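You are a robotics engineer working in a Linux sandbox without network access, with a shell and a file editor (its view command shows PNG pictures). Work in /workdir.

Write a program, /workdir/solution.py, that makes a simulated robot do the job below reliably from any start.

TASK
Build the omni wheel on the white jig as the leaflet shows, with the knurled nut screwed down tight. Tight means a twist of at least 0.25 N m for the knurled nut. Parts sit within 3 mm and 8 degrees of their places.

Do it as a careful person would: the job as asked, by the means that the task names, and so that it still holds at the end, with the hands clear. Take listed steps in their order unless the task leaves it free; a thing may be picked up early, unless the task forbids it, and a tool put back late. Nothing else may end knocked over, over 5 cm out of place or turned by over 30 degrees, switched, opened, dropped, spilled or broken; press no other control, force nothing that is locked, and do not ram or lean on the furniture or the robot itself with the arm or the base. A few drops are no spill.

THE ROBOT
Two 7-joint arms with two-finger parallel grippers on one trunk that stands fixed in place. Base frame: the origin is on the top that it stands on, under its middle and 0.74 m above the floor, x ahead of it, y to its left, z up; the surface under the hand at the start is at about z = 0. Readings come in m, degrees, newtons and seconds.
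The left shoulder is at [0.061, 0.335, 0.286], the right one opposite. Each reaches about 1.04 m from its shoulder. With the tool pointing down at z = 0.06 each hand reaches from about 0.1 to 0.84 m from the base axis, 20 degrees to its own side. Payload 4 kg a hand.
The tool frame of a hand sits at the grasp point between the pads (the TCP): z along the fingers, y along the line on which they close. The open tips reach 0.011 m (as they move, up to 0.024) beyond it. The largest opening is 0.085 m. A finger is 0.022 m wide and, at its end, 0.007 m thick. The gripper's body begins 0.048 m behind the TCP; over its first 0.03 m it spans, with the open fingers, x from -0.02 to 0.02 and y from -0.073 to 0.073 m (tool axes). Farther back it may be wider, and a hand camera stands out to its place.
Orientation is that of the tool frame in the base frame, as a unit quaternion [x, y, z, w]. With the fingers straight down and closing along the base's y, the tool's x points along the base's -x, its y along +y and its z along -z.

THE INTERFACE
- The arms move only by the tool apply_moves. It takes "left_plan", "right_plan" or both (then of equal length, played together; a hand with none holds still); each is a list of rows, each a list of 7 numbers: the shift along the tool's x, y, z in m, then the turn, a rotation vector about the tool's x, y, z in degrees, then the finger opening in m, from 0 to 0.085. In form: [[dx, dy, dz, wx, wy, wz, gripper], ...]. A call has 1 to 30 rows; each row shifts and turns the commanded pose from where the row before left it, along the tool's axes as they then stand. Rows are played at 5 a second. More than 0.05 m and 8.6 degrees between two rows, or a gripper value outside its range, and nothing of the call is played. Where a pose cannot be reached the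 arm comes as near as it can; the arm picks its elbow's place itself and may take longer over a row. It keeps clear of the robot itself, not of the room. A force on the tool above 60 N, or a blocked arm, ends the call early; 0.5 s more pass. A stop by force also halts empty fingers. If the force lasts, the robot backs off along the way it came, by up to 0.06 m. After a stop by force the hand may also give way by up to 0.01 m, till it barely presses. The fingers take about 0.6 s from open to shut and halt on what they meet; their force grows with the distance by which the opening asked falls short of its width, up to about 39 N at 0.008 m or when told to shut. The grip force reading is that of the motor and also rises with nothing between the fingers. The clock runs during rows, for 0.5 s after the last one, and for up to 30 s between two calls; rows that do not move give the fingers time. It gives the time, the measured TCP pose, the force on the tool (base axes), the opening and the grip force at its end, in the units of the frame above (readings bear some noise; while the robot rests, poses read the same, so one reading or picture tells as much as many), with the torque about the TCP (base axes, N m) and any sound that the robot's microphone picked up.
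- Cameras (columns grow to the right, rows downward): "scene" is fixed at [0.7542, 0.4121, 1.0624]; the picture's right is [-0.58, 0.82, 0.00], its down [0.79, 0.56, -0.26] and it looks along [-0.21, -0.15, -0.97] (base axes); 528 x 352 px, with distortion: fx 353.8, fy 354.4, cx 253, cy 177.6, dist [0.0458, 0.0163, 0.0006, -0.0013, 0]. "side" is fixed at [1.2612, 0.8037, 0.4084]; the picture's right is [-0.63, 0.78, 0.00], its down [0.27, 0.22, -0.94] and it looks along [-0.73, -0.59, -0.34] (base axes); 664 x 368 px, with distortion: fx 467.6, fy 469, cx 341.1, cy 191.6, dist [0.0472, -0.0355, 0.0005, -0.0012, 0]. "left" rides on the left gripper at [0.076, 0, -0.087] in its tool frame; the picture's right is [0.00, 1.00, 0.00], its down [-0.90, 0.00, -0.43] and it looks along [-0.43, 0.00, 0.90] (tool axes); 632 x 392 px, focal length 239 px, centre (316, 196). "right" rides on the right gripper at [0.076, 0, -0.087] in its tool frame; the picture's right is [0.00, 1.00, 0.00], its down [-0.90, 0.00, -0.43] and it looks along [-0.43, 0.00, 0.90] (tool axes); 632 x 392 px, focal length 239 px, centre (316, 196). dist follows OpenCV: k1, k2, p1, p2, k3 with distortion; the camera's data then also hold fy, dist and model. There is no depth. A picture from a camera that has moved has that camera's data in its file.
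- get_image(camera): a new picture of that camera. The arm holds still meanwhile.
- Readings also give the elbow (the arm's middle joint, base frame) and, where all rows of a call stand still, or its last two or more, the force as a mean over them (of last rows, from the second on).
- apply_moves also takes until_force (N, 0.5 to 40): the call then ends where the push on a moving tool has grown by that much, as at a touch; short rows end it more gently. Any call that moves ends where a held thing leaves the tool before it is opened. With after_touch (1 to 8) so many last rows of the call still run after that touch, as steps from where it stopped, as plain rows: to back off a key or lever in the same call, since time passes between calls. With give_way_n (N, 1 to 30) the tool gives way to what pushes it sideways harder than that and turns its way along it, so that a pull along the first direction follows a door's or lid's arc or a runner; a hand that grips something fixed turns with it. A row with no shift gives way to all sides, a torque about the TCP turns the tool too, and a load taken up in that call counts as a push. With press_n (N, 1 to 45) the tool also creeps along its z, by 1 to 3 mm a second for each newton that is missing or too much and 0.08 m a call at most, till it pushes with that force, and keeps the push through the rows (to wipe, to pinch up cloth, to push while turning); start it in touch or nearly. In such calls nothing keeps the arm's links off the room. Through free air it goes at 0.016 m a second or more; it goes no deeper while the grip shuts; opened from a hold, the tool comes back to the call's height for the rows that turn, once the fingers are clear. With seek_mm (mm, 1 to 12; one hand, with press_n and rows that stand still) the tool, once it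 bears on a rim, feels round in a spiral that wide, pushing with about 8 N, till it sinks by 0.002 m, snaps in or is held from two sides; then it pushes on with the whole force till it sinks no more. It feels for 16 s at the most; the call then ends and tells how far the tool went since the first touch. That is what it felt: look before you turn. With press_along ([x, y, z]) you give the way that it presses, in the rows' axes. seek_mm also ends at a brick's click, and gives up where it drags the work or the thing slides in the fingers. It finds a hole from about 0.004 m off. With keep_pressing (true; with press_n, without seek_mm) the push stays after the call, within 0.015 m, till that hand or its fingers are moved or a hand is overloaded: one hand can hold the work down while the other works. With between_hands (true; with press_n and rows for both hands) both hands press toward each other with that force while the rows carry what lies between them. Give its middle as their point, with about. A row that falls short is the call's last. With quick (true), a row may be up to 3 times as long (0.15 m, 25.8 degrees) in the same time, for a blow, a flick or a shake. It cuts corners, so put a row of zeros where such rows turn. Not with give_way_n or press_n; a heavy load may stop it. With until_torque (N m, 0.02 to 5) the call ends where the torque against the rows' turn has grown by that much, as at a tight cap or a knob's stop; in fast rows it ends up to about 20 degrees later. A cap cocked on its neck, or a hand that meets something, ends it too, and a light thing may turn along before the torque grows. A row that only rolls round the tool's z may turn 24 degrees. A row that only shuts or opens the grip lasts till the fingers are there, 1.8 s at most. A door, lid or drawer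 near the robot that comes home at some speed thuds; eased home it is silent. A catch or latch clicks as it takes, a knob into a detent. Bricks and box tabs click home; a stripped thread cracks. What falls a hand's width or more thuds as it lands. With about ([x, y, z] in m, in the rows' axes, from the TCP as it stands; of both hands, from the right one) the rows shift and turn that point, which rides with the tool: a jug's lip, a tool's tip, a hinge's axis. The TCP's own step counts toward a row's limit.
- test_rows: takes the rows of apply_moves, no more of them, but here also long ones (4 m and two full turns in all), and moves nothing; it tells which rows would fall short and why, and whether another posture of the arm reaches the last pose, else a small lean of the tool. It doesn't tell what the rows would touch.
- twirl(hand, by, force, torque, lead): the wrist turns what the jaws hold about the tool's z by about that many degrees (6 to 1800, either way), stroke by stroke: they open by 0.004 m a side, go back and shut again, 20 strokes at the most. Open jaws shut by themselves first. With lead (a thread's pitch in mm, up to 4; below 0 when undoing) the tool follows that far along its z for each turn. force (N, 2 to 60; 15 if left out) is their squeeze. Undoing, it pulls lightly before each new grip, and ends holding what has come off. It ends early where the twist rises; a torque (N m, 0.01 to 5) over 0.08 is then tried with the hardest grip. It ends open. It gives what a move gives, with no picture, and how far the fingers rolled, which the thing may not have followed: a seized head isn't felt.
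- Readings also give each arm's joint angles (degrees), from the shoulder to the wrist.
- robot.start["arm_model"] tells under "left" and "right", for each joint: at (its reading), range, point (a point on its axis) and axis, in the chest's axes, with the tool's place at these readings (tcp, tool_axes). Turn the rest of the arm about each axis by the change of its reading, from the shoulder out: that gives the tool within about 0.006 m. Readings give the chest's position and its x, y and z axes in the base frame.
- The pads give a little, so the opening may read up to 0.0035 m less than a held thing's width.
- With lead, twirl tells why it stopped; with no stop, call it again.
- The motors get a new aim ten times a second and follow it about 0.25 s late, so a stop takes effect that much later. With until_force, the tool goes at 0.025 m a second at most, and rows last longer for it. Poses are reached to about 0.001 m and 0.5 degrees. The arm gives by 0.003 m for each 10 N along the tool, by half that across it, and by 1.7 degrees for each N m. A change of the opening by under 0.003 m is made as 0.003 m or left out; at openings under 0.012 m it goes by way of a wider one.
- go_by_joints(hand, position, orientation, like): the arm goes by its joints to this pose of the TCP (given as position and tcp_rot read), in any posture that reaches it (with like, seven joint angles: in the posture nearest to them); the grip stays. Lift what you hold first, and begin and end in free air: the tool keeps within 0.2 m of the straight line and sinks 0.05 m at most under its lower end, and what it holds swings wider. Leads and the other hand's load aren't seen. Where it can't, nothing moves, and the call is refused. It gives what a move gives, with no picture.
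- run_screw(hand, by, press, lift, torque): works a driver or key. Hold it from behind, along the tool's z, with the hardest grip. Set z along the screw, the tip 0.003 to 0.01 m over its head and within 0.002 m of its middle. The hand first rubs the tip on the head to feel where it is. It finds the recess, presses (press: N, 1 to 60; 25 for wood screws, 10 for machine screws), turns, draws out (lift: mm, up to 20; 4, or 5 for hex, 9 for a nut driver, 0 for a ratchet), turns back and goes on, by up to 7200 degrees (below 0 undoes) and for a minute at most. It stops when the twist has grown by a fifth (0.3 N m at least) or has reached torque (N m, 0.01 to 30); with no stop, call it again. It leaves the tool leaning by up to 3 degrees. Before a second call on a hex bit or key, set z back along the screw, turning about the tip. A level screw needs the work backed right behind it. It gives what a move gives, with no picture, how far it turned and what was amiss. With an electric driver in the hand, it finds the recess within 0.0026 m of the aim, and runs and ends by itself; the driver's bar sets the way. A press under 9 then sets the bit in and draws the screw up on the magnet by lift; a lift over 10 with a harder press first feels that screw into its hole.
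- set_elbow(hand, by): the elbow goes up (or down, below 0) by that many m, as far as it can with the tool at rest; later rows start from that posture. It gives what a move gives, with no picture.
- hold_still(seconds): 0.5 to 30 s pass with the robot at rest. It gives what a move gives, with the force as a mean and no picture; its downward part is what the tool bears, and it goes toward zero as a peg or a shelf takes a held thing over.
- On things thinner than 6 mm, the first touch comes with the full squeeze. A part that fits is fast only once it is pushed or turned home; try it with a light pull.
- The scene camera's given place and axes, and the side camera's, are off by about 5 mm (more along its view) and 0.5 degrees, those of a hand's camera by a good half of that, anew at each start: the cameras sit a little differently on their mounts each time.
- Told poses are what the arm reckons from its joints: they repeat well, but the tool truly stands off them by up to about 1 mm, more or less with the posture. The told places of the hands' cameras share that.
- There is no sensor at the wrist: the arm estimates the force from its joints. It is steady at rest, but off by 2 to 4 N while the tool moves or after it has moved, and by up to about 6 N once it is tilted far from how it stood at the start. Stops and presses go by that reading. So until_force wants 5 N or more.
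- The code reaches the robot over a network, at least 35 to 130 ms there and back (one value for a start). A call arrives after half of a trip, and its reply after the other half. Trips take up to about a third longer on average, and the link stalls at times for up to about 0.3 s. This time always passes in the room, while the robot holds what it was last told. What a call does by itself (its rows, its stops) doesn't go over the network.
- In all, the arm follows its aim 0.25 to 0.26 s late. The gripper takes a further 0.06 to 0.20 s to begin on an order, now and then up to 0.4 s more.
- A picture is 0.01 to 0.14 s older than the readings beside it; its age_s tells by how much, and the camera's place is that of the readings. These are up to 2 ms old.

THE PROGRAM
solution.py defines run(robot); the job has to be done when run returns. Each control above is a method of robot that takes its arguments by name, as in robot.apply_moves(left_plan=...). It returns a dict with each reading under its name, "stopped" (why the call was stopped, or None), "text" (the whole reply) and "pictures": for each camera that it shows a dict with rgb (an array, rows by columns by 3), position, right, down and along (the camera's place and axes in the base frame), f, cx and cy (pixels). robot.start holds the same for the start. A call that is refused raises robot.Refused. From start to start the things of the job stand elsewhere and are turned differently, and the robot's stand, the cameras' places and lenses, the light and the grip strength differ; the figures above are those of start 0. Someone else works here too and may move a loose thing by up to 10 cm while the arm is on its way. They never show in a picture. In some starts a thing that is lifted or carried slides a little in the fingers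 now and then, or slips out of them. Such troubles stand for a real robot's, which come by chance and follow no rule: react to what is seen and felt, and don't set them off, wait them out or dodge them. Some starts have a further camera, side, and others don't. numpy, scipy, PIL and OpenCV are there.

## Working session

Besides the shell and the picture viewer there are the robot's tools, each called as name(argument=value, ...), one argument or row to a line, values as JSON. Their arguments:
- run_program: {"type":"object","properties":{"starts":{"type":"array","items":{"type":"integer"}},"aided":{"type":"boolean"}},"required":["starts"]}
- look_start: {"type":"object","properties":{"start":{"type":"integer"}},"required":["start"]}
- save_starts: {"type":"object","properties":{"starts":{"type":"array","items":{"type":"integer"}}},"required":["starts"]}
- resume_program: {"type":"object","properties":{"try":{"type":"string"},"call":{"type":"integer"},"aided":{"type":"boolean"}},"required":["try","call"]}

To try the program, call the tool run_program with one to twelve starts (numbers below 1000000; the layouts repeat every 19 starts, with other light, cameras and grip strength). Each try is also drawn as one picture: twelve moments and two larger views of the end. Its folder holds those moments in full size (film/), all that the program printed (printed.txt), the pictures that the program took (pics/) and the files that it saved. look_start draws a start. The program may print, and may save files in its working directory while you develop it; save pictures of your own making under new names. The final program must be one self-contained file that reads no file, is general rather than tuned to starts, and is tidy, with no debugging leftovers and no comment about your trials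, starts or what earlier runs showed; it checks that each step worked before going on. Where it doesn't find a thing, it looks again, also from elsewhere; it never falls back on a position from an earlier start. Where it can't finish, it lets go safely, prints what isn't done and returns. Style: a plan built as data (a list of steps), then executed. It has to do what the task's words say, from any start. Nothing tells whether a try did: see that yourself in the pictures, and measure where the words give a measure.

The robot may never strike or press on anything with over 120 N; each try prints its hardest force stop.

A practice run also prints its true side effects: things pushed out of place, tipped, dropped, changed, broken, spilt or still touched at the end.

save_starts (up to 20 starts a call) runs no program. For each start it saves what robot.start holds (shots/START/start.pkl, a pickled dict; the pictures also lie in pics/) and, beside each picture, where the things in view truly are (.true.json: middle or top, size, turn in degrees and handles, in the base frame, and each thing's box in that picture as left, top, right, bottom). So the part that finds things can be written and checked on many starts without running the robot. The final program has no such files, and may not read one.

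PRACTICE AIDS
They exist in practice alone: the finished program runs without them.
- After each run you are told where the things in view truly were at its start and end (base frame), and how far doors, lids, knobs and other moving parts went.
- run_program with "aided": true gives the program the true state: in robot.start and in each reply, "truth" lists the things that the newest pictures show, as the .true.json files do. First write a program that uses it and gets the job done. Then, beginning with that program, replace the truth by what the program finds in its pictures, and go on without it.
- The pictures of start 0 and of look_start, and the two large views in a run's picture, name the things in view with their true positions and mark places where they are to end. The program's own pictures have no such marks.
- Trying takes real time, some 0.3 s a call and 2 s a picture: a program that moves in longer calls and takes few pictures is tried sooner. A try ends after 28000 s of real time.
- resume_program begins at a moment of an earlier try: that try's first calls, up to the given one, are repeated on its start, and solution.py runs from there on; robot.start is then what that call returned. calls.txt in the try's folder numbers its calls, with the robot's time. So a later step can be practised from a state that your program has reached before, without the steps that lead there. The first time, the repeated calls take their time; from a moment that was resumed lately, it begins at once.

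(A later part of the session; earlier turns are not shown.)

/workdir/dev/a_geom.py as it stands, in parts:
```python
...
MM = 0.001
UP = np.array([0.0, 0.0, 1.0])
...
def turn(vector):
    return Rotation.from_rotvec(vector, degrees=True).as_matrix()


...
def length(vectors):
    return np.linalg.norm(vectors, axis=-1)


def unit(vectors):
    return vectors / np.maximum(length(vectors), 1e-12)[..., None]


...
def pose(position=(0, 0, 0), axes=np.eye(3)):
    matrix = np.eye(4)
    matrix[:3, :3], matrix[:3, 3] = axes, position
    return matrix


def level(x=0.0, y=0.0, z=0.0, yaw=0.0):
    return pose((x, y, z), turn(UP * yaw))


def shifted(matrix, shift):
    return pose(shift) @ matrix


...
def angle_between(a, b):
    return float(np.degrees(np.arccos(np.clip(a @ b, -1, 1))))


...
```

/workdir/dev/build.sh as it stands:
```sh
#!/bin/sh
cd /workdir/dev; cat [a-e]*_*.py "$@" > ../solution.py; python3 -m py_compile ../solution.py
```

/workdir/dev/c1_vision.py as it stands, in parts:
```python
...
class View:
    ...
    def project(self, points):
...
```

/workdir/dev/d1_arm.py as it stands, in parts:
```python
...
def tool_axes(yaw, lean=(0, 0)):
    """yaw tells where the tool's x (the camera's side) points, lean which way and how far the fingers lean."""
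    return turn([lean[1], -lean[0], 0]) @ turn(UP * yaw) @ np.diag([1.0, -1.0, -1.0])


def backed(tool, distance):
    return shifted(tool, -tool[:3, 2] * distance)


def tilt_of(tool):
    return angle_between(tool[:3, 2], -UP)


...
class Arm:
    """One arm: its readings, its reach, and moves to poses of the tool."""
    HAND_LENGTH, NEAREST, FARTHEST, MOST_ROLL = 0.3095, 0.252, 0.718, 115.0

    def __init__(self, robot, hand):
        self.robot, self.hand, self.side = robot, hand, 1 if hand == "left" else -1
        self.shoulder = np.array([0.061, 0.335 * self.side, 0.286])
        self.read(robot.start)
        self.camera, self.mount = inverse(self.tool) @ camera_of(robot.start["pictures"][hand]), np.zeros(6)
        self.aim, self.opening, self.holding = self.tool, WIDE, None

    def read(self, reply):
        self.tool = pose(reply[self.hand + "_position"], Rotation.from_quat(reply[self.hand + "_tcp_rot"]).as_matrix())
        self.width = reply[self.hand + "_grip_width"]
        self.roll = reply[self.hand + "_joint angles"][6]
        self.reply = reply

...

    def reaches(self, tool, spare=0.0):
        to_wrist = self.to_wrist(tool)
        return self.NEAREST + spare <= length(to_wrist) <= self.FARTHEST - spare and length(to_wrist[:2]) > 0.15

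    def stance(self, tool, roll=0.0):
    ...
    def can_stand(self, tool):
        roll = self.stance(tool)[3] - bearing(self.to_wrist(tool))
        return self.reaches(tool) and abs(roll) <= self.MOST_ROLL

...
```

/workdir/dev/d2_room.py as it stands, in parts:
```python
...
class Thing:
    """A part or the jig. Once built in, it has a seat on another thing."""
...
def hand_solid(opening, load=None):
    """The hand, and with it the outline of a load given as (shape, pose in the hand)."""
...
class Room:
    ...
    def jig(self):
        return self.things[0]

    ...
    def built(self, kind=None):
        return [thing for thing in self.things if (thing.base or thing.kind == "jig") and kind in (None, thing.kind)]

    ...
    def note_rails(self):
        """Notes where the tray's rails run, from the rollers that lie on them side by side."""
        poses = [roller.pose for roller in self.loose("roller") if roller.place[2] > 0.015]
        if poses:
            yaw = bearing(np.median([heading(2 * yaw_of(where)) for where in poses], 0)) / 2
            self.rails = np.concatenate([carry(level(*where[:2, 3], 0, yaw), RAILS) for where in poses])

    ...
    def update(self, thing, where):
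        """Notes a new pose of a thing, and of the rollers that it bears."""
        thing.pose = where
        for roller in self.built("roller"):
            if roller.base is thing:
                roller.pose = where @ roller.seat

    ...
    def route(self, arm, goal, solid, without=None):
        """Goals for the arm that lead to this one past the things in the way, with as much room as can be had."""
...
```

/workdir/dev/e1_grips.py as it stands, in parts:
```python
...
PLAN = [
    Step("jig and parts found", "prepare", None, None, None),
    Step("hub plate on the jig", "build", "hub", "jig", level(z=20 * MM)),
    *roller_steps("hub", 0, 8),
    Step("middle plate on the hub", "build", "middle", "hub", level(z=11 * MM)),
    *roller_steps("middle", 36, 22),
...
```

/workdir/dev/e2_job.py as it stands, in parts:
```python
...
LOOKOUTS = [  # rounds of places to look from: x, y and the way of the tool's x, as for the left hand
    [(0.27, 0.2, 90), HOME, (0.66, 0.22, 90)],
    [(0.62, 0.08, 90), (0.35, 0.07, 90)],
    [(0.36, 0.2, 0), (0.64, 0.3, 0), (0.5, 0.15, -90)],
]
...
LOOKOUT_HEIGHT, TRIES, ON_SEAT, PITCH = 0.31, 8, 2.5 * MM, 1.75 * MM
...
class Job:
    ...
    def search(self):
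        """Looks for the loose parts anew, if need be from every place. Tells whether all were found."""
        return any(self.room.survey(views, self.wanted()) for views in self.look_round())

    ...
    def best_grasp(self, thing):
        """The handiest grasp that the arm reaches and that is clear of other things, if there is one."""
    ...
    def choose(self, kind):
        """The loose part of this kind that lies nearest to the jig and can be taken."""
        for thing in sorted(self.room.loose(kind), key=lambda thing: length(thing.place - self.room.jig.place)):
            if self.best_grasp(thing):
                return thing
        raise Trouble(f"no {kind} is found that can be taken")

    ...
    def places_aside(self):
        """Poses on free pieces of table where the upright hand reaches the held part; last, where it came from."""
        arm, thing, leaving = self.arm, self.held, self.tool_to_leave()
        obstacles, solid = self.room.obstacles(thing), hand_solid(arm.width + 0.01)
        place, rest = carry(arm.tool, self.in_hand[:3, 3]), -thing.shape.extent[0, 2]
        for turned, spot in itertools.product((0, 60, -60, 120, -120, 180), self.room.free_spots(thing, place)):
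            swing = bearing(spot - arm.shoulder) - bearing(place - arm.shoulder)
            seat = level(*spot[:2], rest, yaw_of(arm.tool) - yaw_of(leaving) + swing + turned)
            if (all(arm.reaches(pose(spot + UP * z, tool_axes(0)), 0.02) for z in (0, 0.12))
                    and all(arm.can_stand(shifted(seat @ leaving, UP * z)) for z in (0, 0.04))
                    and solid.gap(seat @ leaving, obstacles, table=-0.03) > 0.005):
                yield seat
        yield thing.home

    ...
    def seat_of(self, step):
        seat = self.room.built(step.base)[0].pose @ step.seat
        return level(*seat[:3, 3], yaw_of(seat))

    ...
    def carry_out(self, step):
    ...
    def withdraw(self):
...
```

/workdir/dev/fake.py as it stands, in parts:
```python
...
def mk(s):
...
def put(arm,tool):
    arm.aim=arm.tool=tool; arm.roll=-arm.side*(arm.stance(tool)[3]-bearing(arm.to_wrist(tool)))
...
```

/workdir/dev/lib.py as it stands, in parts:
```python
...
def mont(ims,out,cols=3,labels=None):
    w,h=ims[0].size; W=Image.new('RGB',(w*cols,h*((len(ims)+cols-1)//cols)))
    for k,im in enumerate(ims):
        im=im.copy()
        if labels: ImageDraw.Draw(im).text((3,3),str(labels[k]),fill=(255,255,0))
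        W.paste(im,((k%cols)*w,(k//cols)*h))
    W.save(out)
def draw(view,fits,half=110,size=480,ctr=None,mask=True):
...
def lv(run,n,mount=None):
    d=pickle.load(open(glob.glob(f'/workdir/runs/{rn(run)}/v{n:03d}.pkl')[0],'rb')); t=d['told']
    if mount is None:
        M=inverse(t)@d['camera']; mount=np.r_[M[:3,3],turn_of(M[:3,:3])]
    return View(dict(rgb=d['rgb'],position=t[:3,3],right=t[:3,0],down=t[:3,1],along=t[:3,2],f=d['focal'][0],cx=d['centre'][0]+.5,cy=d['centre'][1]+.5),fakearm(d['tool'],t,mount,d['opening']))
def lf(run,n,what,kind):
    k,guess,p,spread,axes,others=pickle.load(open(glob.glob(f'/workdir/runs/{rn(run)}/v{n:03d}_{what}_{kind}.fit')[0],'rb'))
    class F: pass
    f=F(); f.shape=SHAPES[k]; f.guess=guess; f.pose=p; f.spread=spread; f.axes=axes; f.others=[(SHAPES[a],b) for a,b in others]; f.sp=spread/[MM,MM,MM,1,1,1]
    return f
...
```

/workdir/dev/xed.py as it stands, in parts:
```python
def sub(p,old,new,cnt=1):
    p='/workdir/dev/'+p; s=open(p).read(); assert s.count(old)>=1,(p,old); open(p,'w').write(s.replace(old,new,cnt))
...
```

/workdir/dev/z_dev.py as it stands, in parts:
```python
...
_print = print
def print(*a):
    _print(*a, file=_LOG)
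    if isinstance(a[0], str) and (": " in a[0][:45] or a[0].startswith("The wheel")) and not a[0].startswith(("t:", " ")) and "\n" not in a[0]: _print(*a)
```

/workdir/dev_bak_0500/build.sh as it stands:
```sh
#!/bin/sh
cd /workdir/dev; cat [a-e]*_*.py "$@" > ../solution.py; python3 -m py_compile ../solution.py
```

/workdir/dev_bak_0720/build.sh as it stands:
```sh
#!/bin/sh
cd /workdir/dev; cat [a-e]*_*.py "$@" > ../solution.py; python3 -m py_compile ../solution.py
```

```bash
cd /workdir/dev; cat c1_vision.py c2_finding.py
```

```text
# ---------------------------------------------------------------- the gripper's shape

FINGER_WIDTH = 22.0


def tip_reach(opening):
    """How far the finger tips reach beyond the TCP; they move on an arc."""
    return 0.011 + 0.05715 * (np.sqrt(1 - (opening / 2 / 0.05715 - 0.096) ** 2) - 0.7627)


def gripper_blocks(opening):
    """The gripper as convex blocks in the tool frame, each given by its corners."""
    face, tip = opening / 2 / MM, tip_reach(opening) / MM
    sections = [  # half width in x, then corners in (y, z)
        (FINGER_WIDTH / 2, [(face, tip), (face + 6.5, tip), (face, tip - 38), (face + 6.5, tip - 38)]),
        (7.5, [(face + 6, tip - 6.5), (face + 13, tip - 6.5), (face, tip - 45), (face + 13, tip - 45)]),
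        (19.5, [(face, tip - 39), (face + 14, tip - 39), (6, -85), (20, -85)]),
        (13.5, [(face + 10, tip - 40), (face + 31, tip - 44), (face + 31, tip - 55), (66, -74), (40, -80)]),
    ]
    blocks = [[(x, side * y, z) for x in (-half, half) for y, z in corners]
              for half, corners in sections for side in (-1, 1)]
    blocks.append([(x, y, z) for x, z in ((-20, -48), (20, -48), (-37, -78), (37, -78)) for y in (-35, 35)])
    return [np.array(block) * MM for block in blocks]


# ---------------------------------------------------------------- pictures

GOOD_FIT, SURE_FIT = 0.3, 0.52


def camera_of(picture):
    axes = np.array([picture["right"], picture["down"], picture["along"]]).T
    return pose(picture["position"], Rotation.from_matrix(axes).as_matrix())


class View:
    """One picture with its camera. A hand's camera is placed by the tool's pose, and the gripper is masked."""

    def __init__(self, picture, arm=None):
        self.rgb = np.asarray(picture["rgb"], np.float32)
        self.light = (self.rgb / 255) ** 2.2
        self.focal = np.array([picture["f"], picture.get("fy", picture["f"])])
        self.centre = np.array([picture["cx"], picture["cy"]]) - 0.5
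        self.bend = np.asarray(picture.get("dist", np.zeros(5)), float)
        self.told = arm.tool @ arm.camera if arm else camera_of(picture)
        self.correct(arm.mount if arm else np.zeros(6))
        self.clear = np.zeros(self.rgb.shape[:2], np.uint8)
        self.clear[2:-2, 2:-2] = 1
        if arm:
            self.tool, self.opening = arm.tool, arm.width
            for block in gripper_blocks(arm.width):
                self.cover(carry(arm.tool, block), margin=2 if arm.mount.any() else 10)

    def colours(self):
        return colours_of(self)

    def correct(self, mount):
        """Applies how the camera truly sits: a shift and a turn, in its own axes."""
        self.camera = self.told @ pose(mount[:3], turn(mount[3:]))
        self.eye = self.camera[:3, 3]

    def project(self, points):
        local = (points - self.eye) @ self.camera[:3, :3]
        flat = np.clip(local[..., :2] / np.maximum(local[..., 2:], 1e-4), -50, 50)
        if self.bend.any():
            k1, k2, p1, p2, k3 = self.bend
            x, y = flat[..., 0], flat[..., 1]
            r2 = np.minimum(x * x + y * y, 1.5)
            flat = flat * (1 + r2 * (k1 + r2 * (k2 + r2 * k3)))[..., None] + np.stack(
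                [2 * p1 * x * y + p2 * (r2 + 2 * x * x), p1 * (r2 + 2 * y * y) + 2 * p2 * x * y], -1)
        return flat * self.focal + self.centre

    def cover(self, corners, margin):
        """Marks what a convex thing with these corners hides."""
        hull = cv2.convexHull(np.round(self.project(corners)).astype(np.int32))
        cv2.fillConvexPoly(self.clear, hull, 0)
        cv2.polylines(self.clear, [hull], True, 0, 2 * margin)

    @staticmethod
    def sample(image, pixels, smooth=cv2.INTER_LINEAR):
        """The image's values at these pixels (any shape by 2); zero outside it."""
        flat = pixels.reshape(-1, 2).astype(np.float32)
        rows = np.resize(flat, (len(flat) // 512 + 1, 512, 2))
        values = cv2.remap(image, rows, None, smooth).reshape(-1, *image.shape[2:])
        return values[:len(flat)].reshape(pixels.shape[:-1] + image.shape[2:])

    def shows(self, points, things=()):
        """Which points are in the picture and hidden neither by the gripper nor by these (shape, pose)."""
        seen = self.sample(self.clear, self.project(points), cv2.INTER_NEAREST) > 0
        steps = np.r_[np.arange(0.7, 20, 0.9), np.arange(20, 80, 2.0)][:, None] * MM
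        for shape, where in things:
            local = carry(inverse(where), points[seen])
            rays = unit(carry(inverse(where), self.eye) - local)
            seen[seen] = ~shape.holds(local[:, None] + rays[:, None] * steps).any(1)
        return seen


class Edges:
    """The edges of a shape that a view should show, and the picture's edges that lie near each of them."""
    STEP = 0.5

    def __init__(self, view, shape, where, axes, spread, others):
        rotation = where[:3, :3]
        to_eye = carry(inverse(where), view.eye) - shape.points
        front_a, front_b = (shape.face_a * to_eye).sum(1) > 0, (shape.face_b * to_eye).sum(1) > 0
        use = np.flatnonzero((front_a != front_b) | (shape.sharp & front_a))
        lifted = shape.points[use] + 0.45 * MM * unit(shape.face_a[use] + shape.face_b[use])
        use = use[view.shows(carry(where, lifted), [(shape, where), *others])]
        points = carry(where, shape.points[use])
        pixels = view.project(points)
        along = unit(view.project(points + shape.tangents[use] @ rotation.T * 0.1 * MM) - pixels)
        across = along[:, ::-1] * [1, -1]
        arms = points - carry(where, shape.middle)
        moves = [np.broadcast_to(axis, arms.shape) for axis in axes.T]
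        moves += [np.cross(axis, arms) * np.radians(1) for axis in axes.T]
        self.gain = np.stack([((view.project(points + 0.01 * move * size) - pixels) * across).sum(1) * 100
                              for move, size in zip(moves, spread)], 1)
        self.view, self.local, self.pixels, self.along, self.across = view, shape.points[use], pixels, along, across

    def search(self, reach):
        """Finds the strongest steps in colour within so many pixels across each edge."""
        offsets = np.arange(-reach - 1.5, reach + 1.6, self.STEP)
        lines = self.pixels[:, None] + self.across[:, None] * offsets[:, None]
        colour = sum(View.sample(self.view.light, lines + self.along[:, None] * side, cv2.INTER_CUBIC)
                     for side in (-1, 0, 1)) / 3
        slope = length(colour[:, 2:] - colour[:, :-2])
        contrast = slope / (colour[:, 1:-1].mean(2) + 0.04)
        before, here, after = slope[:, :-2], slope[:, 1:-1], slope[:, 2:]
        peak = (here > before) & (here >= after) & (View.sample(self.view.clear, lines[:, 2:-2]) > 0)
        strength = peak * contrast[:, 1:-1] ** 2 / (contrast[:, 1:-1] ** 2 + 0.35 ** 2)
        place = offsets[2:-2] + self.STEP * (before - after) / np.minimum(2 * (before + after - 2 * here), -1e-6)
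        best = np.argsort(-strength, axis=1)[:, :7]
        self.found, self.strength = np.take_along_axis(place, best, 1), np.take_along_axis(strength, best, 1)


class Fit:
    """The pose near a guess at which a shape's edges lie on the edges in the views.

    spread tells how uncertain the guess is: three shifts (mm) and three turns along the given axes.
    """

    def __init__(self, views, shape, guess, spread, axes=np.eye(3), others=()):
        self.views, self.shape, self.guess, self.axes, self.others = views, shape, guess, axes, others
        self.spread = np.array(spread, float) * [MM, MM, MM, 1, 1, 1]
        self.state, self.quality, self.pose, self.count = np.zeros(6), 0.0, guess, 0
        for wide, blurs in ((True, (1.5, 1.0)), (False, (1.2, 0.9, 0.7)), (False, (0.7, 0.6, 0.6))):
            if not self._look(wide):
                self.quality = 0.0
                return
            step = self._scan() if wide else np.zeros(6)
            for blur in blurs:
                step = self._refine(step, blur)
            self.state = self.state + step
            self.pose = self._pose_at(self.state)
            self.quality = float(self._match(step, 0.8).max(1).mean())

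    def _pose_at(self, state):
        change = state * self.spread
        pivot = carry(self.guess, self.shape.middle)
        return pose(pivot + self.axes @ change[:3], turn(self.axes @ change[3:])) @ shifted(self.guess, -pivot)

    def _look(self, wide):
        self.edges = [Edges(view, self.shape, self.pose, self.axes, self.spread, self.others) for view in self.views]
        self.edges = [edges for edges in self.edges if len(edges.pixels)]
        self.count = sum(len(edges.pixels) for edges in self.edges)
        if self.count < 30:
            return False
        self.gain = np.concatenate([edges.gain for edges in self.edges])
        self.reach = int(np.clip(3 * np.percentile(length(self.gain), 90), 4, 30)) if wide else 4
        for edges in self.edges:
            edges.search(self.reach)
        self.found = np.concatenate([edges.found for edges in self.edges])
        self.strength = np.concatenate([edges.strength for edges in self.edges])
        return True

    def _match(self, step, blur):
        return self.strength * np.exp(-0.5 * ((self.found - (self.gain @ step)[:, None]) / blur) ** 2)

    def _scan(self):
        """Tries many poses, then more round the best ones."""
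        random = np.random.default_rng(0)
        rows = random.permutation(self.count)[:400]
        offsets = np.arange(-self.reach, self.reach + 0.1, Edges.STEP)
        trials = random.normal(size=(2500, 6)) * 1.3
        for blur, keep, jitter in ((max(1.5, self.reach / 9), 40, 0.3), (1.4, 15, 0.12), (1.0, 1, 0.0)):
            miss = (self.found[rows, None] - offsets[:, None]) / blur
            table = (self.strength[rows, None] * np.exp(-0.5 * miss ** 2)).max(2)
            column = np.round((trials @ self.gain[rows].T + self.reach) / Edges.STEP).astype(int)
            score = table[np.arange(len(rows)), np.clip(column, 0, len(offsets) - 1)].mean(1)
            best = trials[np.argsort(0.003 * (trials ** 2).sum(1) - score)[:keep]]
            trials = np.r_[best, np.repeat(best, 1200 // keep, 0) + random.normal(size=(1200, 6)) * jitter]
        return best[0]

    def _refine(self, step, blur):
        for _ in range(3):
            match = self._match(step, blur)
            self.weight = match.max(1)
            self.target = np.take_along_axis(self.found, match.argmax(1)[:, None], 1)[:, 0]
            pull = self.gain.T * self.weight
            self.sureness = pull @ self.gain + np.eye(6)
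            step = np.linalg.solve(self.sureness, pull @ self.target - self.state)
        return step


def likeliest(fits, worth=lambda fit: fit.quality):
    """The first fit, which is the one from the expected pose, unless another one is clearly better."""
    return max(fits, key=lambda fit: worth(fit) + 0.06 * (fit is fits[0]))


# ---------------------------------------------------------------- finding things by colour and outline

Look = namedtuple("Look", "colour height turns")
LOOKS = {  # the height (mm) at which the outline lies, and the turns that look different
    "jig": Look("white", 5, [0]),
    "hub": Look("white", 9, range(0, 72, 8)),
    "middle": Look("red", 19, range(0, 72, 8)),
    "cover": Look("blue", 6, range(0, 72, 8)),
    "washer": Look("yellow", 6, [0]),
    "nut": Look("yellow", 10, [0]),
    "roller": Look("black", 17, range(0, 180, 15)),
}
DISCS = ("washer", "nut")
Sighting = namedtuple("Sighting", "score kind pose view")


def colours_of(view):
    """How much each pixel has of each colour that matters, judged against the green of the table."""
    logs = np.log(cv2.GaussianBlur(view.rgb, (0, 0), 0.6) + 12)
    hue, light = logs[..., ::2] - logs[..., 1:2], logs.mean(2)
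    green, usual = np.array([-0.22, -0.19]), 5.0
    for _ in range(3):
        table = (length(hue - green) < 0.12) & (view.clear > 0) & (light > 4.2)
        if table.any():
            green, usual = np.median(hue[table], 0), np.median(light[table])
    hue, light = hue - green, light - usual
    redder, bluer = hue[..., 0], hue[..., 1]
    colours = {
        "table": ramp(length(hue), 0.18, 0.11) * ramp(light, -1.3, -0.9) * ramp(light, 0.5, 0.35),
        "wood": ramp(length(hue - [0.35, -0.1]), 0.2, 0.12) * ramp(light, -0.8, -0.4),
        "white": ramp(length(hue - [0.2, 0.16]), 0.2, 0.13) * ramp(light, -0.15, 0.15),
        "black": ramp(length(hue - [0.23, 0.13]), 0.28, 0.18) * ramp(light, -0.1, -0.35),
        "red": ramp(redder, 0.35, 0.55) * ramp(bluer, -0.3, -0.15),
        "blue": ramp(bluer - redder, 0.1, 0.25) * ramp(bluer, 0.1, 0.2),
        "yellow": ramp(bluer, -0.15, -0.3) * ramp(redder, 0.0, 0.1),
    }
    glint, glare = 0.6 * colours["white"], ramp(view.rgb[..., :2].min(2), 225, 245)
    colours["red"], colours["blue"] = np.maximum(colours["red"], glint), np.maximum(colours["blue"], glint)
    colours["yellow"] = np.max([colours["yellow"], glint + 0.6 * colours["wood"], glare], 0)
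    colours["ground"] = np.maximum(colours["table"], colours["wood"])
    return {name: (image * view.clear).astype(np.float32) for name, image in colours.items()}


def colour_share(kind, fit):
    """How much of a fitted part shows the part's colour. White in the shade can't be told."""
    (view,), colour = fit.views, LOOKS[kind].colour
    points = carry(fit.pose, fit.shape.skin)
    shares = View.sample(view.colours[colour], view.project(points[view.shows(points, fit.others)]))
    return 1.0 if colour == "white" else float(shares.sum() / max(len(shares), 1))


class Chart:
    """A grid over the part of the room that the arms reach, onto which pictures are laid."""

    def __init__(self, cell):
        self.cell = cell
        x, y = np.meshgrid(np.arange(-0.2, 1.2, cell), np.arange(-0.5, 0.5, cell))
        self.points = np.stack([x, y, 0 * x], -1)

    def lay(self, view, names, height):
        pixels = view.project(self.points + UP * height).astype(np.float32)
        return [cv2.remap(view.colours[name], pixels, None, cv2.INTER_LINEAR) for name in names]

    def room_in(self, mask):
        """How far each cell of a mask lies from its border."""
        return cv2.distanceTransform(mask.astype(np.uint8), cv2.DIST_L2, 3) * self.cell

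    def stencil(self, radius, yaw):
        """The points of a square patch of the grid, as a thing that is turned by yaw has them."""
        ticks = np.arange(-int(radius / self.cell), int(radius / self.cell) + 1) * self.cell
        x, y = np.meshgrid(ticks, ticks)
        return np.stack([x, y, 0 * x], -1) @ turn(UP * yaw)

    def matches(self, own, ground, stencils, least):
        """(score, pose) where own colour fills a stencil's inside and the ground shows round it."""
        def share(image, mask):
            return cv2.filter2D(image, -1, mask.astype(np.float32) / mask.sum(), borderType=cv2.BORDER_CONSTANT)

        best, yaws = np.zeros_like(own), np.zeros_like(own)
        for yaw, inside, outside in stencils:
            score = share(own, inside) * share(ground, outside)
            yaws[score > best] = yaw
            best = np.maximum(best, score)
        peaks = (best > least) & (best == cv2.dilate(best, np.ones((9, 9))))
        found = [(float(score), level(*point, yaw)) for score, point, yaw in zip(best[peaks], self.points[peaks], yaws[peaks])]
        return sorted(found, key=lambda match: -match[0])


FINE, COARSE = Chart(0.002), Chart(0.005)


@functools.lru_cache(maxsize=None)
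def stencils_of(kind):
    shape, stencils = SHAPES[kind], []
    for yaw in LOOKS[kind].turns:
        points = FINE.stencil(shape.radius + 0.014, yaw)
        inside = np.any([shape.holds(points + UP * z) for z in np.linspace(*shape.extent[:, 2], 15)[1:-1]], 0)
        if kind == "roller":
            inside &= np.abs(points[..., 1]) < 0.016
        apart = FINE.room_in(~inside)
        outside = (apart > 0.0025) & (apart < 0.011)
        if kind in ("middle", "washer", "nut"):
            outside &= length(points) > shape.radius
        stencils.append((yaw, inside, outside))
    return stencils


def sightings(views, kinds, least=0.3):
    """Where these views seem to show parts of these kinds, the likeliest first."""
    found = []
    for view in views:
        for kind in kinds:
            look = LOOKS[kind]
            own, ground = FINE.lay(view, (look.colour, "ground" if kind == "roller" else "table"), look.height * MM)
            found += [Sighting(score, kind, where, view)
                      for score, where in FINE.matches(own, ground * (1 - own), stencils_of(kind), least)]
    return sorted(found, key=lambda sighting: -sighting.score)


def seen_as(views, colour, height=0.0):
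    """For each view, how much each cell of the coarse chart has of a colour."""
    return np.array([COARSE.lay(view, [colour], height)[0] for view in views])


def find_leaflet(views, facing):
    """Points on the leaflet and its stand. It faces a given place, and is known by its edge on the table."""
    width, depth, height, lean = 0.42, 0.193, 0.265, 0.135
    table = seen_as(views, "table").max(0)
    paper = seen_as(views, "white").max(0) * (1 - table)
    stencils = []
    for yaw in range(0, 360, 2):
        x, y, _ = np.moveaxis(COARSE.stencil(width / 2 + 0.04, yaw), -1, 0)
        beyond = np.maximum(np.abs(x) - width / 2, -y)
        stencils.append((yaw, (beyond < 0) & (y < 0.05), (beyond > 0) & (beyond < 0.02) & (y < 0.04)))
    face = box((-width / 2, width / 2), (0, 0), (0, height), 0.01)
    face[:, 1] = face[:, 2] * lean / height
    for _, where in COARSE.matches(paper, table, stencils, 0.3):
        if carry(inverse(where), facing)[1] < -0.05:
            print("leaflet", _, carry(where, np.array([0, depth / 2, 0])).round(3), yaw_of(where))  # dev
            return carry(where, np.r_[face, box((-width / 2, width / 2), (lean, depth), (0, 0.2), 0.02)])
    return None


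def find_tray(views):
    """Points that fill the wooden tray."""
    wood = (seen_as(views, "wood", 0.012).max(0) > 0.5) & (seen_as(views, "table", 0.012).max(0) < 0.5)
    outlines, _ = cv2.findContours(wood.astype(np.uint8), cv2.RETR_EXTERNAL, cv2.CHAIN_APPROX_SIMPLE)
    inside = np.zeros(wood.shape, np.uint8)
    for outline in sorted(outlines, key=cv2.contourArea)[-1:]:
        if cv2.contourArea(outline) * COARSE.cell ** 2 > 0.005:
            cv2.fillConvexPoly(inside, cv2.convexHull(outline), 1)
    return np.concatenate([COARSE.points[inside > 0] + UP * z for z in (0.008, 0.02)])
```

```bash
cd /workdir; for s in 407 420; do echo "=== $s"; sed -n '/^mount/,$p' runs/032_start$s/log.txt | grep -v "down 0.008\|lower [73] \| id \|^leaflet\|wide" | cut -c1-195 | head -90; done; ls runs | tail -20; ls runs/032_start402; cat dev/lib.py
```

```text
=== 407
mount [ 0.9   0.52 -4.56  0.14 -0.11  0.2 ] [505.11 201.99  -0.  ] 36.03410473120067
survey [] [('nut', 721, 81, 0, 0), ('roller', 261, 261, 18, -1), ('roller', 365, 261, 18, -2), ('roller', 208, 262, 18, -1), ('roller', 312, 261, 18, -2), ('roller', 312, 175, 18, 0), ('roller', 
  v10 measure nut [720.6  81.4   0. ] yaw 0.0 d [-0.7  0.4  0.   0.   0.   0. ] q 0.66 n 141
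    down 0.0  err [ 0.3  0.2 -0.3] F [1.2, -0.9, -0.7] w 0.0532 g 0.0 t 44.8 
    gripped nut (3, 1) err [ 0.3  0.3 -0.1] F [1.1, -0.2, 0.2] w 0.0377 g 31.6 t 46.2 [ 16  72 -14  34  11  74  67]
  v11 held nut [700.1 100.3  40.4] yaw 0.9 d [ 0.3  0.   0.1  0.2 -0.1 -0. ] q 0.72 n 102
    lower 0  err [-0.1  0.2 -0. ] F [-0.1, -0.6, -0.7] w 0.0377 g 31.7 t 55.7 
    let go nut  err [0.1 0.1 0.2] F [-0.1, -0.6, 0.4] w 0.048 g 0.0 t 56.8 [ 14  67 -14  46  11  67  66]
FLIP on purpose
    down 0.0  err [-0.2  0.1  0.3] F [2.2, -0.4, 1.7] w 0.054 g 0.0 t 66.2 
    gripped nut (63, 2) err [-0.2  0.   0.2] F [2.4, -0.2, 2.2] w 0.0372 g 31.6 t 67.6 [-28  81 -51 104  20 -26  53]
tilt 60.01227043607158
    let go nut  err [ 0.  -0.   0.4] F [-0.5, -2.2, -0.9] w 0.0476 g 0.0 t 79.0 [ 49  79  18  41   2 118  23]
trouble: the hand didn't get where it was sent
survey [] [('roller', 365, 261, 18, 2), ('roller', 312, 261, 18, -2), ('roller', 365, 175, 18, -1), ('roller', 261, 261, 18, 1), ('roller', 312, 175, 18, 1), ('roller', 261, 175, 18, 2), ('cover'
FLIP on purpose
    down 0.0  err [ 0.6  0.1 -0.3] F [3.2, -0.7, 1.6] w 0.0545 g 0.0 t 106.8 
    gripped nut (63, 2) err [ 0.6  0.1 -0.1] F [1.8, -0.7, 1.7] w 0.0368 g 32.0 t 108.7 [ 100   79   52   94   15   37 -119]
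tilt 60.10476370211132
    let go nut  err [-0.  -0.1  0.2] F [-1.4, -0.4, -0.3] w 0.0468 g 0.1 t 119.2 [ 18  94 -14   6 -34 118 -58]
trouble: the hand didn't get where it was sent
survey [] [('roller', 261, 260, 18, 0), ('roller', 365, 261, 18, 176), ('roller', 311, 260, 18, 1), ('roller', 208, 260, 18, -1), ('roller', 261, 174, 18, 2), ('roller', 208, 174, 18, 2), ('rolle
FLIP on purpose
    down 0.0  err [ 0.1 -0.2  0.6] F [1.3, -0.1, 1.9] w 0.054 g 0.1 t 143.9 
    gripped nut (63, 2) err [0.1 0.2 0.5] F [0.5, 0.8, 2.2] w 0.014 g 31.3 t 145.5 [  82   68   21   92   56   54 -148]
trouble: the fingers didn't close on the nut
survey [] [('roller', 312, 261, 18, 0), ('roller', 365, 261, 18, 1), ('roller', 208, 260, 18, 3), ('roller', 261, 261, 18, -1), ('roller', 156, 259, 18, 1), ('roller', 365, 175, 18, 0), ('roller'
=== 420
mount [-0.07  0.58 -2.99 -0.05  0.13  0.26] [505.61 201.63  -0.  ] 36.01591062955389
survey [] [('roller', 262, 260, 18, 0), ('roller', 312, 261, 18, 1), ('roller', 208, 260, 18, 2), ('roller', 365, 260, 18, -2), ('nut', 905, 69, 0, 0), ('roller', 157, 261, 18, -1), ('roller', 36
  v10 measure nut [905.9  68.8   0.1] yaw 0.0 d [ 0.5 -0.5  0.1  0.   0.   0. ] q 0.60 n 148
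    down 0.0  err [0.  0.  0.2] F [1.3, -0.8, -2.4] w 0.053 g 0.0 t 46.4 
    gripped nut (33, 1) err [ 0.1  0.3 -0. ] F [1.2, -0.5, -2.2] w 0.0371 g 35.4 t 47.8 [ 21  76  14  31 -16  40   3]
  v11 held nut [714.9 145.3  43.7] yaw 1.4 d [ 1.4 -0.1 -2.7 -0.4  0.3 -0.5] q 0.71 n 104
    lower 0  err [ 0.7 -0.7  2.9] F [0.3, -1.6, 2.5] w 0.0371 g 35.4 t 58.5 
    let go nut  err [ 0.7 -0.7  2.9] F [0.9, -1.3, -0.6] w 0.0473 g 0.0 t 60.1 [ 18  51   3  94 -17   1  15]
FLIP on purpose
    down 0.0  err [-0.6 -0.3 -0. ] F [-0.4, -2.1, -1.6] w 0.053 g 0.1 t 68.0 
    gripped nut (63, 2) err [-0.7 -0.5  0.1] F [-0.2, -2.5, -1.5] w 0.0377 g 36.4 t 69.3 [ 38  64  16 110 -27 -50 -11]
trouble: the hand didn't get where it was sent
  v12 held nut [527.4 323.9  54. ] yaw -162.5 d [ 2.5 -0.1 -0.2  0.   0.4  0.3] q 0.29 n 181
    lower 32  err [0.6 0.5 0.3] F [0.3, 2.4, -2.1] w 0.0377 g 35.5 t 86.2 
    lower 28  err [0.2 0.2 0.2] F [0.5, 2.3, -2.4] w 0.0377 g 35.9 t 87.4 
    lower 24  err [-0.1 -0.3 -0.2] F [0.8, 2.2, -2.1] w 0.0377 g 36.1 t 88.6 
    lower 20  err [-0.5 -0.3  0.3] F [0.6, 2.2, -2.2] w 0.0377 g 35.3 t 89.6 
    lower 16  err [-0.1 -0.5 -0.4] F [1.0, 2.1, -2.4] w 0.0377 g 35.7 t 90.8 
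    lower 12  err [-0.3 -0.5  0.4] F [0.4, 1.8, -2.2] w 0.0377 g 35.7 t 91.8 
    lower 8  err [ 0.   0.1 -0.1] F [0.3, 1.6, -1.9] w 0.0377 g 35.8 t 93.0 
    lower 4  err [-0.3  0.2  0.2] F [0.1, 2.1, -1.7] w 0.0377 g 35.7 t 94.0 
    lower 0  err [0.4 0.5 2.1] F [-0.2, 2.8, 3.3] w 0.0377 g 36.6 t 95.2 
    let go nut  err [0.4 0.5 2. ] F [0.0, 2.1, -1.1] w 0.0479 g 0.0 t 96.8 [ -9  78 -15  40   3 108 -17]
029_start329
030_start400
030_start401
030_start402
030_start403
030_start404
030_start405
030_start406
030_start407
030_start408
030_start409
030_start410
030_start412
031_start402
031_start407
031_start412
032_start402
032_start407
032_start412
032_start420
calls.txt
film
film.png
log.txt
pics
printed.txt
solution.py
v001.pkl
v002.pkl
v003.pkl
v004.pkl
v004_calibrate_jig.fit
v005.pkl
v005_calibrate_jig.fit
v006.pkl
v006_calibrate_jig.fit
v007.pkl
v007_calibrate_jig.fit
v008.pkl
v008_calibrate_jig.fit
v009.pkl
v009_calibrate_jig.fit
v010.pkl
v010_measure_nut.fit
v011.pkl
v011_held_nut.fit
v011_wide_nut.fit
v012.pkl
v013.pkl
v014.pkl
v015.pkl
v015_measure_nut.fit
v016.pkl
v017.pkl
v018.pkl
v019.pkl
v020.pkl
v021.pkl
v022.pkl
v023.pkl
v024.pkl
import pickle,glob,sys,time,json
from PIL import Image,ImageDraw
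import os
_src=''.join(open('/workdir/dev/'+f).read() for f in sorted(os.listdir('/workdir/dev')) if f[0] in 'abcde' and f.endswith('.py') and ('_' in f[:3]))
exec(compile(_src,'sol','exec'))
np.set_printoptions(suppress=True,linewidth=200)
def pk(f):
    d=pickle.load(open(f,'rb')); return list(d['pictures'].values())[0] if 'pictures' in d else d
import types
def fakearm(tool,told,mount,w): return types.SimpleNamespace(tool=tool,camera=inverse(tool)@told,mount=mount,width=w)
def load(f,mount=np.zeros(6)):
    d=pk(f); return View(d,fakearm(pose(d['tp'],d['tR']),camera_of(d),mount,d['w']))
def mont(ims,out,cols=3,labels=None):
    w,h=ims[0].size; W=Image.new('RGB',(w*cols,h*((len(ims)+cols-1)//cols)))
    for k,im in enumerate(ims):
        im=im.copy()
        if labels: ImageDraw.Draw(im).text((3,3),str(labels[k]),fill=(255,255,0))
        W.paste(im,((k%cols)*w,(k//cols)*h))
    W.save(out)
def draw(view,fits,half=110,size=480,ctr=None,mask=True):
    fits=fits if isinstance(fits,list) else [fits]
    c=view.project(carry(fits[0].pose,fits[0].shape.middle)) if ctr is None else np.array(ctr,float)
    s=size/2/half; M=np.array([[s,0,size/2-s*c[0]],[0,s,size/2-s*c[1]]])
    im=cv2.warpAffine(view.rgb,M,(size,size),flags=cv2.INTER_CUBIC).clip(0,255).astype(np.uint8)
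    if mask:
        m=cv2.warpAffine(view.clear,M,(size,size)); im[(m==0)]=(im[m==0]*0.7+[0,0,50]).astype(np.uint8)
    for f in fits:
        e=Edges(view,f.shape,f.pose,f.axes,f.spread,f.others)
        if not len(e.pixels): continue
        e.search(4); w=(e.strength*np.exp(-0.5*(e.found/0.8)**2)).max(1)
        for p,ww in zip(e.pixels@M[:,:2].T+M[:,2],w):
            cv2.circle(im,tuple(np.round(p*16).astype(int)),14,(0,255,255) if ww>0.35 else (255,0,255),-1,cv2.LINE_AA,4)
    return Image.fromarray(im)
def desc(f):
    T=f.pose; return f"{(T[:3,3]*1000).round(2)} yaw {yaw_of(T):.2f} tilt {T[2,:2].round(3)*57.3} q {f.quality:.2f} n {f.count}"
def lv(run,n,mount=None):
    d=pickle.load(open(glob.glob(f'/workdir/runs/{rn(run)}/v{n:03d}.pkl')[0],'rb')); t=d['told']
    if mount is None:
        M=inverse(t)@d['camera']; mount=np.r_[M[:3,3],turn_of(M[:3,:3])]
    return View(dict(rgb=d['rgb'],position=t[:3,3],right=t[:3,0],down=t[:3,1],along=t[:3,2],f=d['focal'][0],cx=d['centre'][0]+.5,cy=d['centre'][1]+.5),fakearm(d['tool'],t,mount,d['opening']))
def lf(run,n,what,kind):
    k,guess,p,spread,axes,others=pickle.load(open(glob.glob(f'/workdir/runs/{rn(run)}/v{n:03d}_{what}_{kind}.fit')[0],'rb'))
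    class F: pass
    f=F(); f.shape=SHAPES[k]; f.guess=guess; f.pose=p; f.spread=spread; f.axes=axes; f.others=[(SHAPES[a],b) for a,b in others]; f.sp=spread/[MM,MM,MM,1,1,1]
    return f
def bright(v,g=0.55):
    v.rgb=255*(v.rgb/255)**g; return v
def rn(run): return run if isinstance(run,str) else '%03d_*'%run
```

```bash
cd /workdir; cat > /tmp/v.py <<'E'
exec(open('/workdir/dev/lib.py').read())
r='032_start402'
v=lv(r,15); f=lf(r,15,'measure','nut')
ims=[draw(v,f,half=160),draw(v,f,half=60)]
for n in (12,13):
    v=lv(r,n); c=v.project(np.array([0.24,-0.085,0.01])); ims.append(draw(v,[],half=70,ctr=c))
mont(ims,'/workdir/t.png',cols=2)
E
python3 /tmp/v.py; tail -30 runs/032_start402/printed.txt | cut -c1-250
```

```text
(no output)
```

View /workdir/t.png

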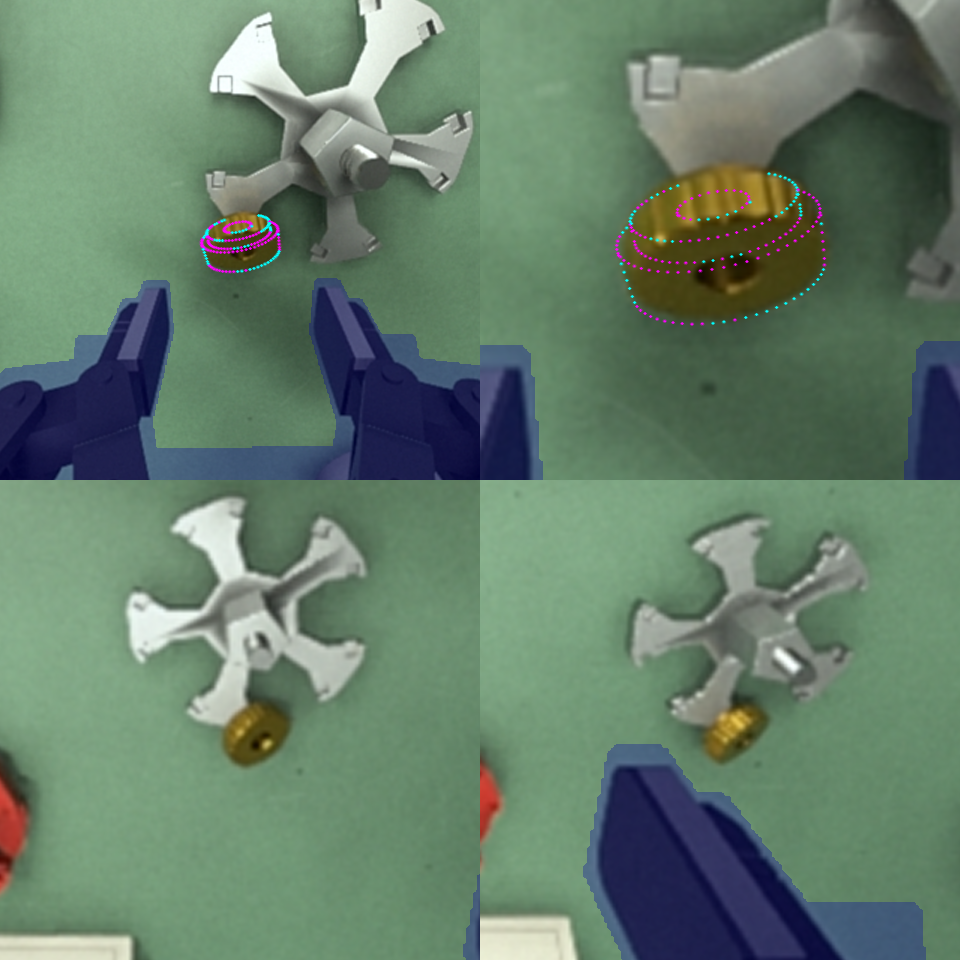

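```bash
cd /workdir/dev; cat xed.py; cat > /tmp/e.py <<'E'
from xed import *
sub('d1_arm.py','''    HAND_LENGTH, NEAREST, FARTHEST, MOST_ROLL = 0.3095, 0.252, 0.718, 115.0
''','''    UPPER_ARM, FOREARM, HAND_LENGTH, NEAREST, FARTHEST = 0.4206, 0.315, 0.3095, 0.252, 0.718
    MOST_BEND, MOST_ROLL = 106.0, 115.0
''')
sub('d1_arm.py','''    def reaches(self, tool, spare=0.0):
        to_wrist = self.to_wrist(tool)
        return self.NEAREST + spare <= length(to_wrist) <= self.FARTHEST - spare and length(to_wrist[:2]) > 0.15
''','''    def bend(self, tool):
        """The angle between the forearm and the tool, with the elbow on top."""
        to_wrist = self.to_wrist(tool)
        span = length(to_wrist)
        dip = np.degrees(np.arccos((span ** 2 + self.FOREARM ** 2 - self.UPPER_ARM ** 2) / (2 * span * self.FOREARM)))
        return angle_between(turn(unit(np.cross(UP, to_wrist)) * dip) @ to_wrist / span, tool[:3, 2])

    def reaches(self, tool, spare=0.0):
        to_wrist = self.to_wrist(tool)
        return (self.NEAREST + spare <= length(to_wrist) <= self.FARTHEST - spare and length(to_wrist[:2]) > 0.15
                and self.bend(tool) <= self.MOST_BEND)
''')
sub('e2_job.py','''                    and all(arm.can_stand(shifted(seat @ leaving, UP * z)) for z in (0, 0.04))
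''','''                    and all(arm.can_stand(shifted(seat @ leaving, UP * z)) for z in (0, 0.04, 0.12))
''')
E
PYTHONPATH=. python3 /tmp/e.py; sh build.sh z_dev.py; cat t42.py; cat z_probe.py | head -40; sed -n 360,380p ../runs/030_start412/calls.txt | cut -c1-200
```

```text
def sub(p,old,new,cnt=1):
    p='/workdir/dev/'+p; s=open(p).read(); assert s.count(old)>=1,(p,old); open(p,'w').write(s.replace(old,new,cnt))
def between(p,a,b,new):
    p='/workdir/dev/'+p; s=open(p).read(); i=s.index(a); j=s.index(b,i) if b else len(s); open(p,'w').write(s[:i]+new+s[j:])
import sys; sys.path.insert(0,'dev')
exec(open('/workdir/dev/lib.py').read())
NAMES={'hub plate':'hub','middle plate':'middle','cover plate':'cover','thrust washer':'washer','knurled nut':'nut','wheel roller':'roller','leaflet':'leaflet'}
import t17
truth=t17.truth
src=open('/workdir/dev/fake.py').read(); exec(src[src.index('class R'):src.index("if __name__")])
new=bare_hand
@functools.lru_cache(None)
def old(opening):
    camera, wrist = box((0.03, 0.1), (-0.03, 0.03), (-0.125, -0.072), 1), box((-0.045, 0.045), (-0.045, 0.045), (-0.35, -0.085), 1)
    return Solid(gripper_blocks(opening) + [camera, wrist])
for s in range(19):
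    res=[]
    for bare_hand in (old,new):
        job=mk(s); arm=job.arm; out=[]; room=job.room; room.note_rails()
        for step in PLAN:
            if not step.kind: continue
            put(arm,pose(room.jig.place+UP*0.13,tool_axes(0)))
            try:
                th=job.choose(step.kind); g=job.best_grasp(th); out.append((round(tilt_of(g.tool)),g.awkward))
                room.route(arm,backed(g.tool,0.06),hand_solid(g.opening))
            except Trouble as e: out.append(str(e)); continue
            th.base=room.built(step.base)[0]; th.seat=step.seat; th.pose=job.seat_of(step)
        res.append(out)
    print(s,'same' if res[0]==res[1] else [(k,a,b) for k,(a,b) in enumerate(zip(*res)) if a!=b],[o for o in res[1] if isinstance(o,str)])

def run(robot):
    robot.start["pictures"] = {c: robot.get_image(camera=c)["pictures"][c] for c in ("left", "right", "scene")}
    job = Job(robot); right = robot.start["left_position"][2] > 0.4
    job.arm = arm = next(a for a in job.arms if a.hand == ("right" if right else "left"))
    import re
    m = re.search(r"mount \[(.*?)\] \[(.*?)\] (\S+)", MOUNTS[right])
    arm.mount = np.array(m[1].split(), float) * [MM, MM, MM, 1, 1, 1]; p = np.array(m[2].split(), float) * MM
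    room = job.room
    room.things = [Thing("jig", level(*p, float(m[3])))]
    xs = np.arange(5) * 0.0523 + (0.636 if right else 0.156)
    room.things += [Thing("roller", level(x, y * arm.side, 0.018)) for x in xs for y in (0.1748, 0.2596)]
    room.note_rails(); room.things = room.things[:1]
    hub = Thing("hub", room.jig.pose @ level(z=0.02)); hub.base = room.jig; room.things.append(hub)
    job.to_do = PLAN[8:] if right else PLAN[5:]
    job.go_to_lookout(*HOME); arm.unwind(); job.search()
    for k in range(4):
        odd = [t for t in room.loose("roller") if abs(wrap(yaw_of(t.pose), 180)) > 30 and t.place[2] > 0.015]
        if not odd: break
        try:
            thing = odd[0]
            if not job.best_grasp(thing):
                _print("no grasp; neighbour first"); thing = min((t for t in room.loose("roller") if t is not odd[0]), key=lambda t: length(t.place - odd[0].place))
            _print(job.take(thing)); job.put_aside(); _print(job.take(thing)); job.put_aside()
        except Trouble as t:
            _print(t); job.clear_hand(); job.search()
MOUNTS = {True: 'mount [-7.07  0.7  -0.72  0.08  0.19  0.16] [ 495.   -201.77   -0.  ] 0.058387064322601906', False: 'mount [ 1.69  2.48 -3.48 -0.14 -0.26  0.22] [504.68 201.85  -0.  ] 35.95289605551053'}
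360 499.1 s apply_moves
361 505.0 s apply_moves
362 507.0 s go_by_joints
363 509.1 s apply_moves
364 509.2 s get_image
365 511.3 s apply_moves
366 511.4 s get_image
367 513.4 s apply_moves
368 513.5 s get_image
369 522.8 s apply_moves
370 522.9 s get_image
371 524.2 s apply_moves
372 525.5 s apply_moves
373 526.5 s apply_moves
374 527.9 s apply_moves
375 529.2 s apply_moves
376 530.4 s apply_moves
377 534.2 s apply_moves
378 534.3 s get_image
379 535.5 s apply_moves
380 536.8 s apply_moves
```

```bash
cd /workdir/dev; cat fake.py | head -40; cat > t44.py <<'E'
import sys; sys.path.insert(0,'dev')
exec(open('/workdir/dev/lib.py').read())
NAMES={'hub plate':'hub','middle plate':'middle','cover plate':'cover','thrust washer':'washer','knurled nut':'nut','wheel roller':'roller','leaflet':'leaflet'}
import t17
truth=t17.truth
src=open('/workdir/dev/fake.py').read(); exec(src[src.index('class R'):src.index("if __name__")])
for s in map(int,sys.argv[1:]):
    res=[]
    for Arm.MOST_BEND in (180,106):
        job=mk(s); arm=job.arm; out=[]; room=job.room; room.note_rails()
        if s==0: print(arm.bend(arm.tool),[round(arm.bend(pose((x,y*arm.side,LOOKOUT_HEIGHT),tool_axes(yaw*arm.side)))) for r in LOOKOUTS for x,y,yaw in r])
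        for step in PLAN:
            if not step.kind: continue
            put(arm,pose(room.jig.place+UP*0.13,tool_axes(0)))
            try:
                th=job.choose(step.kind); g=job.best_grasp(th); 
                goals=room.route(arm,backed(g.tool,0.06),hand_solid(g.opening)); out.append((round(tilt_of(g.tool)),g.awkward,len(goals),round(max(x[2,3] for x in goals),3)))
            except Trouble as e: out.append(str(e)); continue
            th.base=room.built(step.base)[0]; th.seat=step.seat; th.pose=job.seat_of(step)
        res.append(out)
    print(s,'same' if res[0]==res[1] else [(k,a,b) for k,(a,b) in enumerate(zip(*res)) if a!=b],[o for o in res[1] if isinstance(o,str)])
E
cd /workdir; nproc; time (for g in "0 1 2 3 4" "5 6 7 8 9" "10 11 12 13 14" "15 16 17 18"; do OMP_NUM_THREADS=1 python3 dev/t44.py $g & done; wait)
```

```text
# dry run of the planner without a robot, from saved lookouts or truth
import sys; sys.path.insert(0,'dev')
from t17 import *
class R: pass
def mk(s):
    r=R(); r.start=pickle.load(open(f'shots/{s}/start.pkl','rb')); T=truth(s); job=Job(r); room=job.room
    room.things=[Thing('jig',level(*T[-1][1][:2],0,0))]
    for k,c,yaw in T[:-1]:
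        if k=='leaflet':
            face=box((-0.21,0.21),(0,0),(0,0.265),0.01); face[:,1]=face[:,2]*0.135/0.265
            room.leaflet=carry(level(*c[:2],0,yaw)@level(0,-0.0965),np.r_[face,box((-0.21,0.21),(0.135,0.193),(0,0.2),0.02)])
        else: room.things.append(Thing(k,level(*c[:2],0.018*(k=='roller'),yaw)))
    P=np.array([t.place for t in room.loose('roller')])
    room.tray=box((P[:,0].min()-0.025,P[:,0].max()+0.025),(P[:,1].min()-0.03,P[:,1].max()+0.03),(0.008,0.02),0.008)
    X=COARSE.points; free=(np.abs(X[...,1])<0.38)&(X[...,0]>-0.08)&(X[...,0]<1.08)
    for Q in (room.tray,room.leaflet,ROBOT_POSTS):
        i=np.round((Q[:,:2]-[-0.2,-0.5])/0.005).astype(int); m=np.zeros(free.shape,np.uint8); m[i[:,1],i[:,0]]=1; free&=cv2.dilate(m,np.ones((4,4)))==0
    room.space=COARSE.room_in(free)
    return job
def put(arm,tool):
    arm.aim=arm.tool=tool; arm.roll=-arm.side*(arm.stance(tool)[3]-bearing(arm.to_wrist(tool)))
if __name__=='__main__':
  for s in range(19):
    job=mk(s); t=time.time(); out=[]; arm=job.arm
    for k in ('hub','middle','cover','washer','nut'):
        put(arm,pose(job.room.jig.place+UP*0.11,tool_axes(0)))
        th=job.room.loose(k)[0]; g=job.best_grasp(th); out.append((k,g and g.tilt,g and g.hold.width))
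        if g is not None:
            try: out.append(len(job.room.route(job.arm,backed(g.tool,0.06),hand_solid(0.07))))
            except Trouble as e: out.append('NOWAY')
    print(s,out,'%.1fs'%(time.time()-t))
2
15 same []
16 same []
17 same []
18 same []
5 same []
6 same []
7 same []
8 same []
9 same []
75.8784390175139 [75, 77, 96, 97, 76, 74, 91, 80]
75.8784390175139 [75, 77, 96, 97, 76, 74, 91, 80]
0 same []
1 same []
2 same []
3 same []
4 same []
10 same []
11 same []
12 same []
13 same []
14 same []
real	1m23.437s
user	2m37.924s
sys	0m1.841s
```

```bash
cd /workdir/dev; cat > z_probe.py <<'E'

def run(robot):
    robot.start.update({k: v for k, v in robot.hold_still(seconds=1.0).items() if k != "pictures"})
    robot.start["pictures"] = {c: robot.get_image(camera=c)["pictures"][c] for c in ("left", "right", "scene")}
    job = Job(robot)
    job.arm = arm = next(a for a in job.arms if a.hand == "left")
    arm.mount = np.array([1.33, -0.6, 5.98, 0.07, 0.07, -0.28]) * [MM, MM, MM, 1, 1, 1]
    room = job.room
    room.things = [Thing("jig", level(0.50513, 0.20179, 0, 36.03))]
    for step in PLAN[1:-2]:
        thing = Thing(step.kind, job.seat_of(step)); thing.base, thing.seat = room.built(step.base)[0], step.seat
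        room.things.append(thing)
    job.to_do = list(PLAN[-2:])
    job.search()
    while job.to_do and job.carry_out(job.to_do[0]):
        job.to_do.pop(0)
    job.withdraw()
    _print("left:", len(job.to_do), arm.reply["t"])
E
sh build.sh z_dev.py z_probe.py
```

```text
(no output)
```

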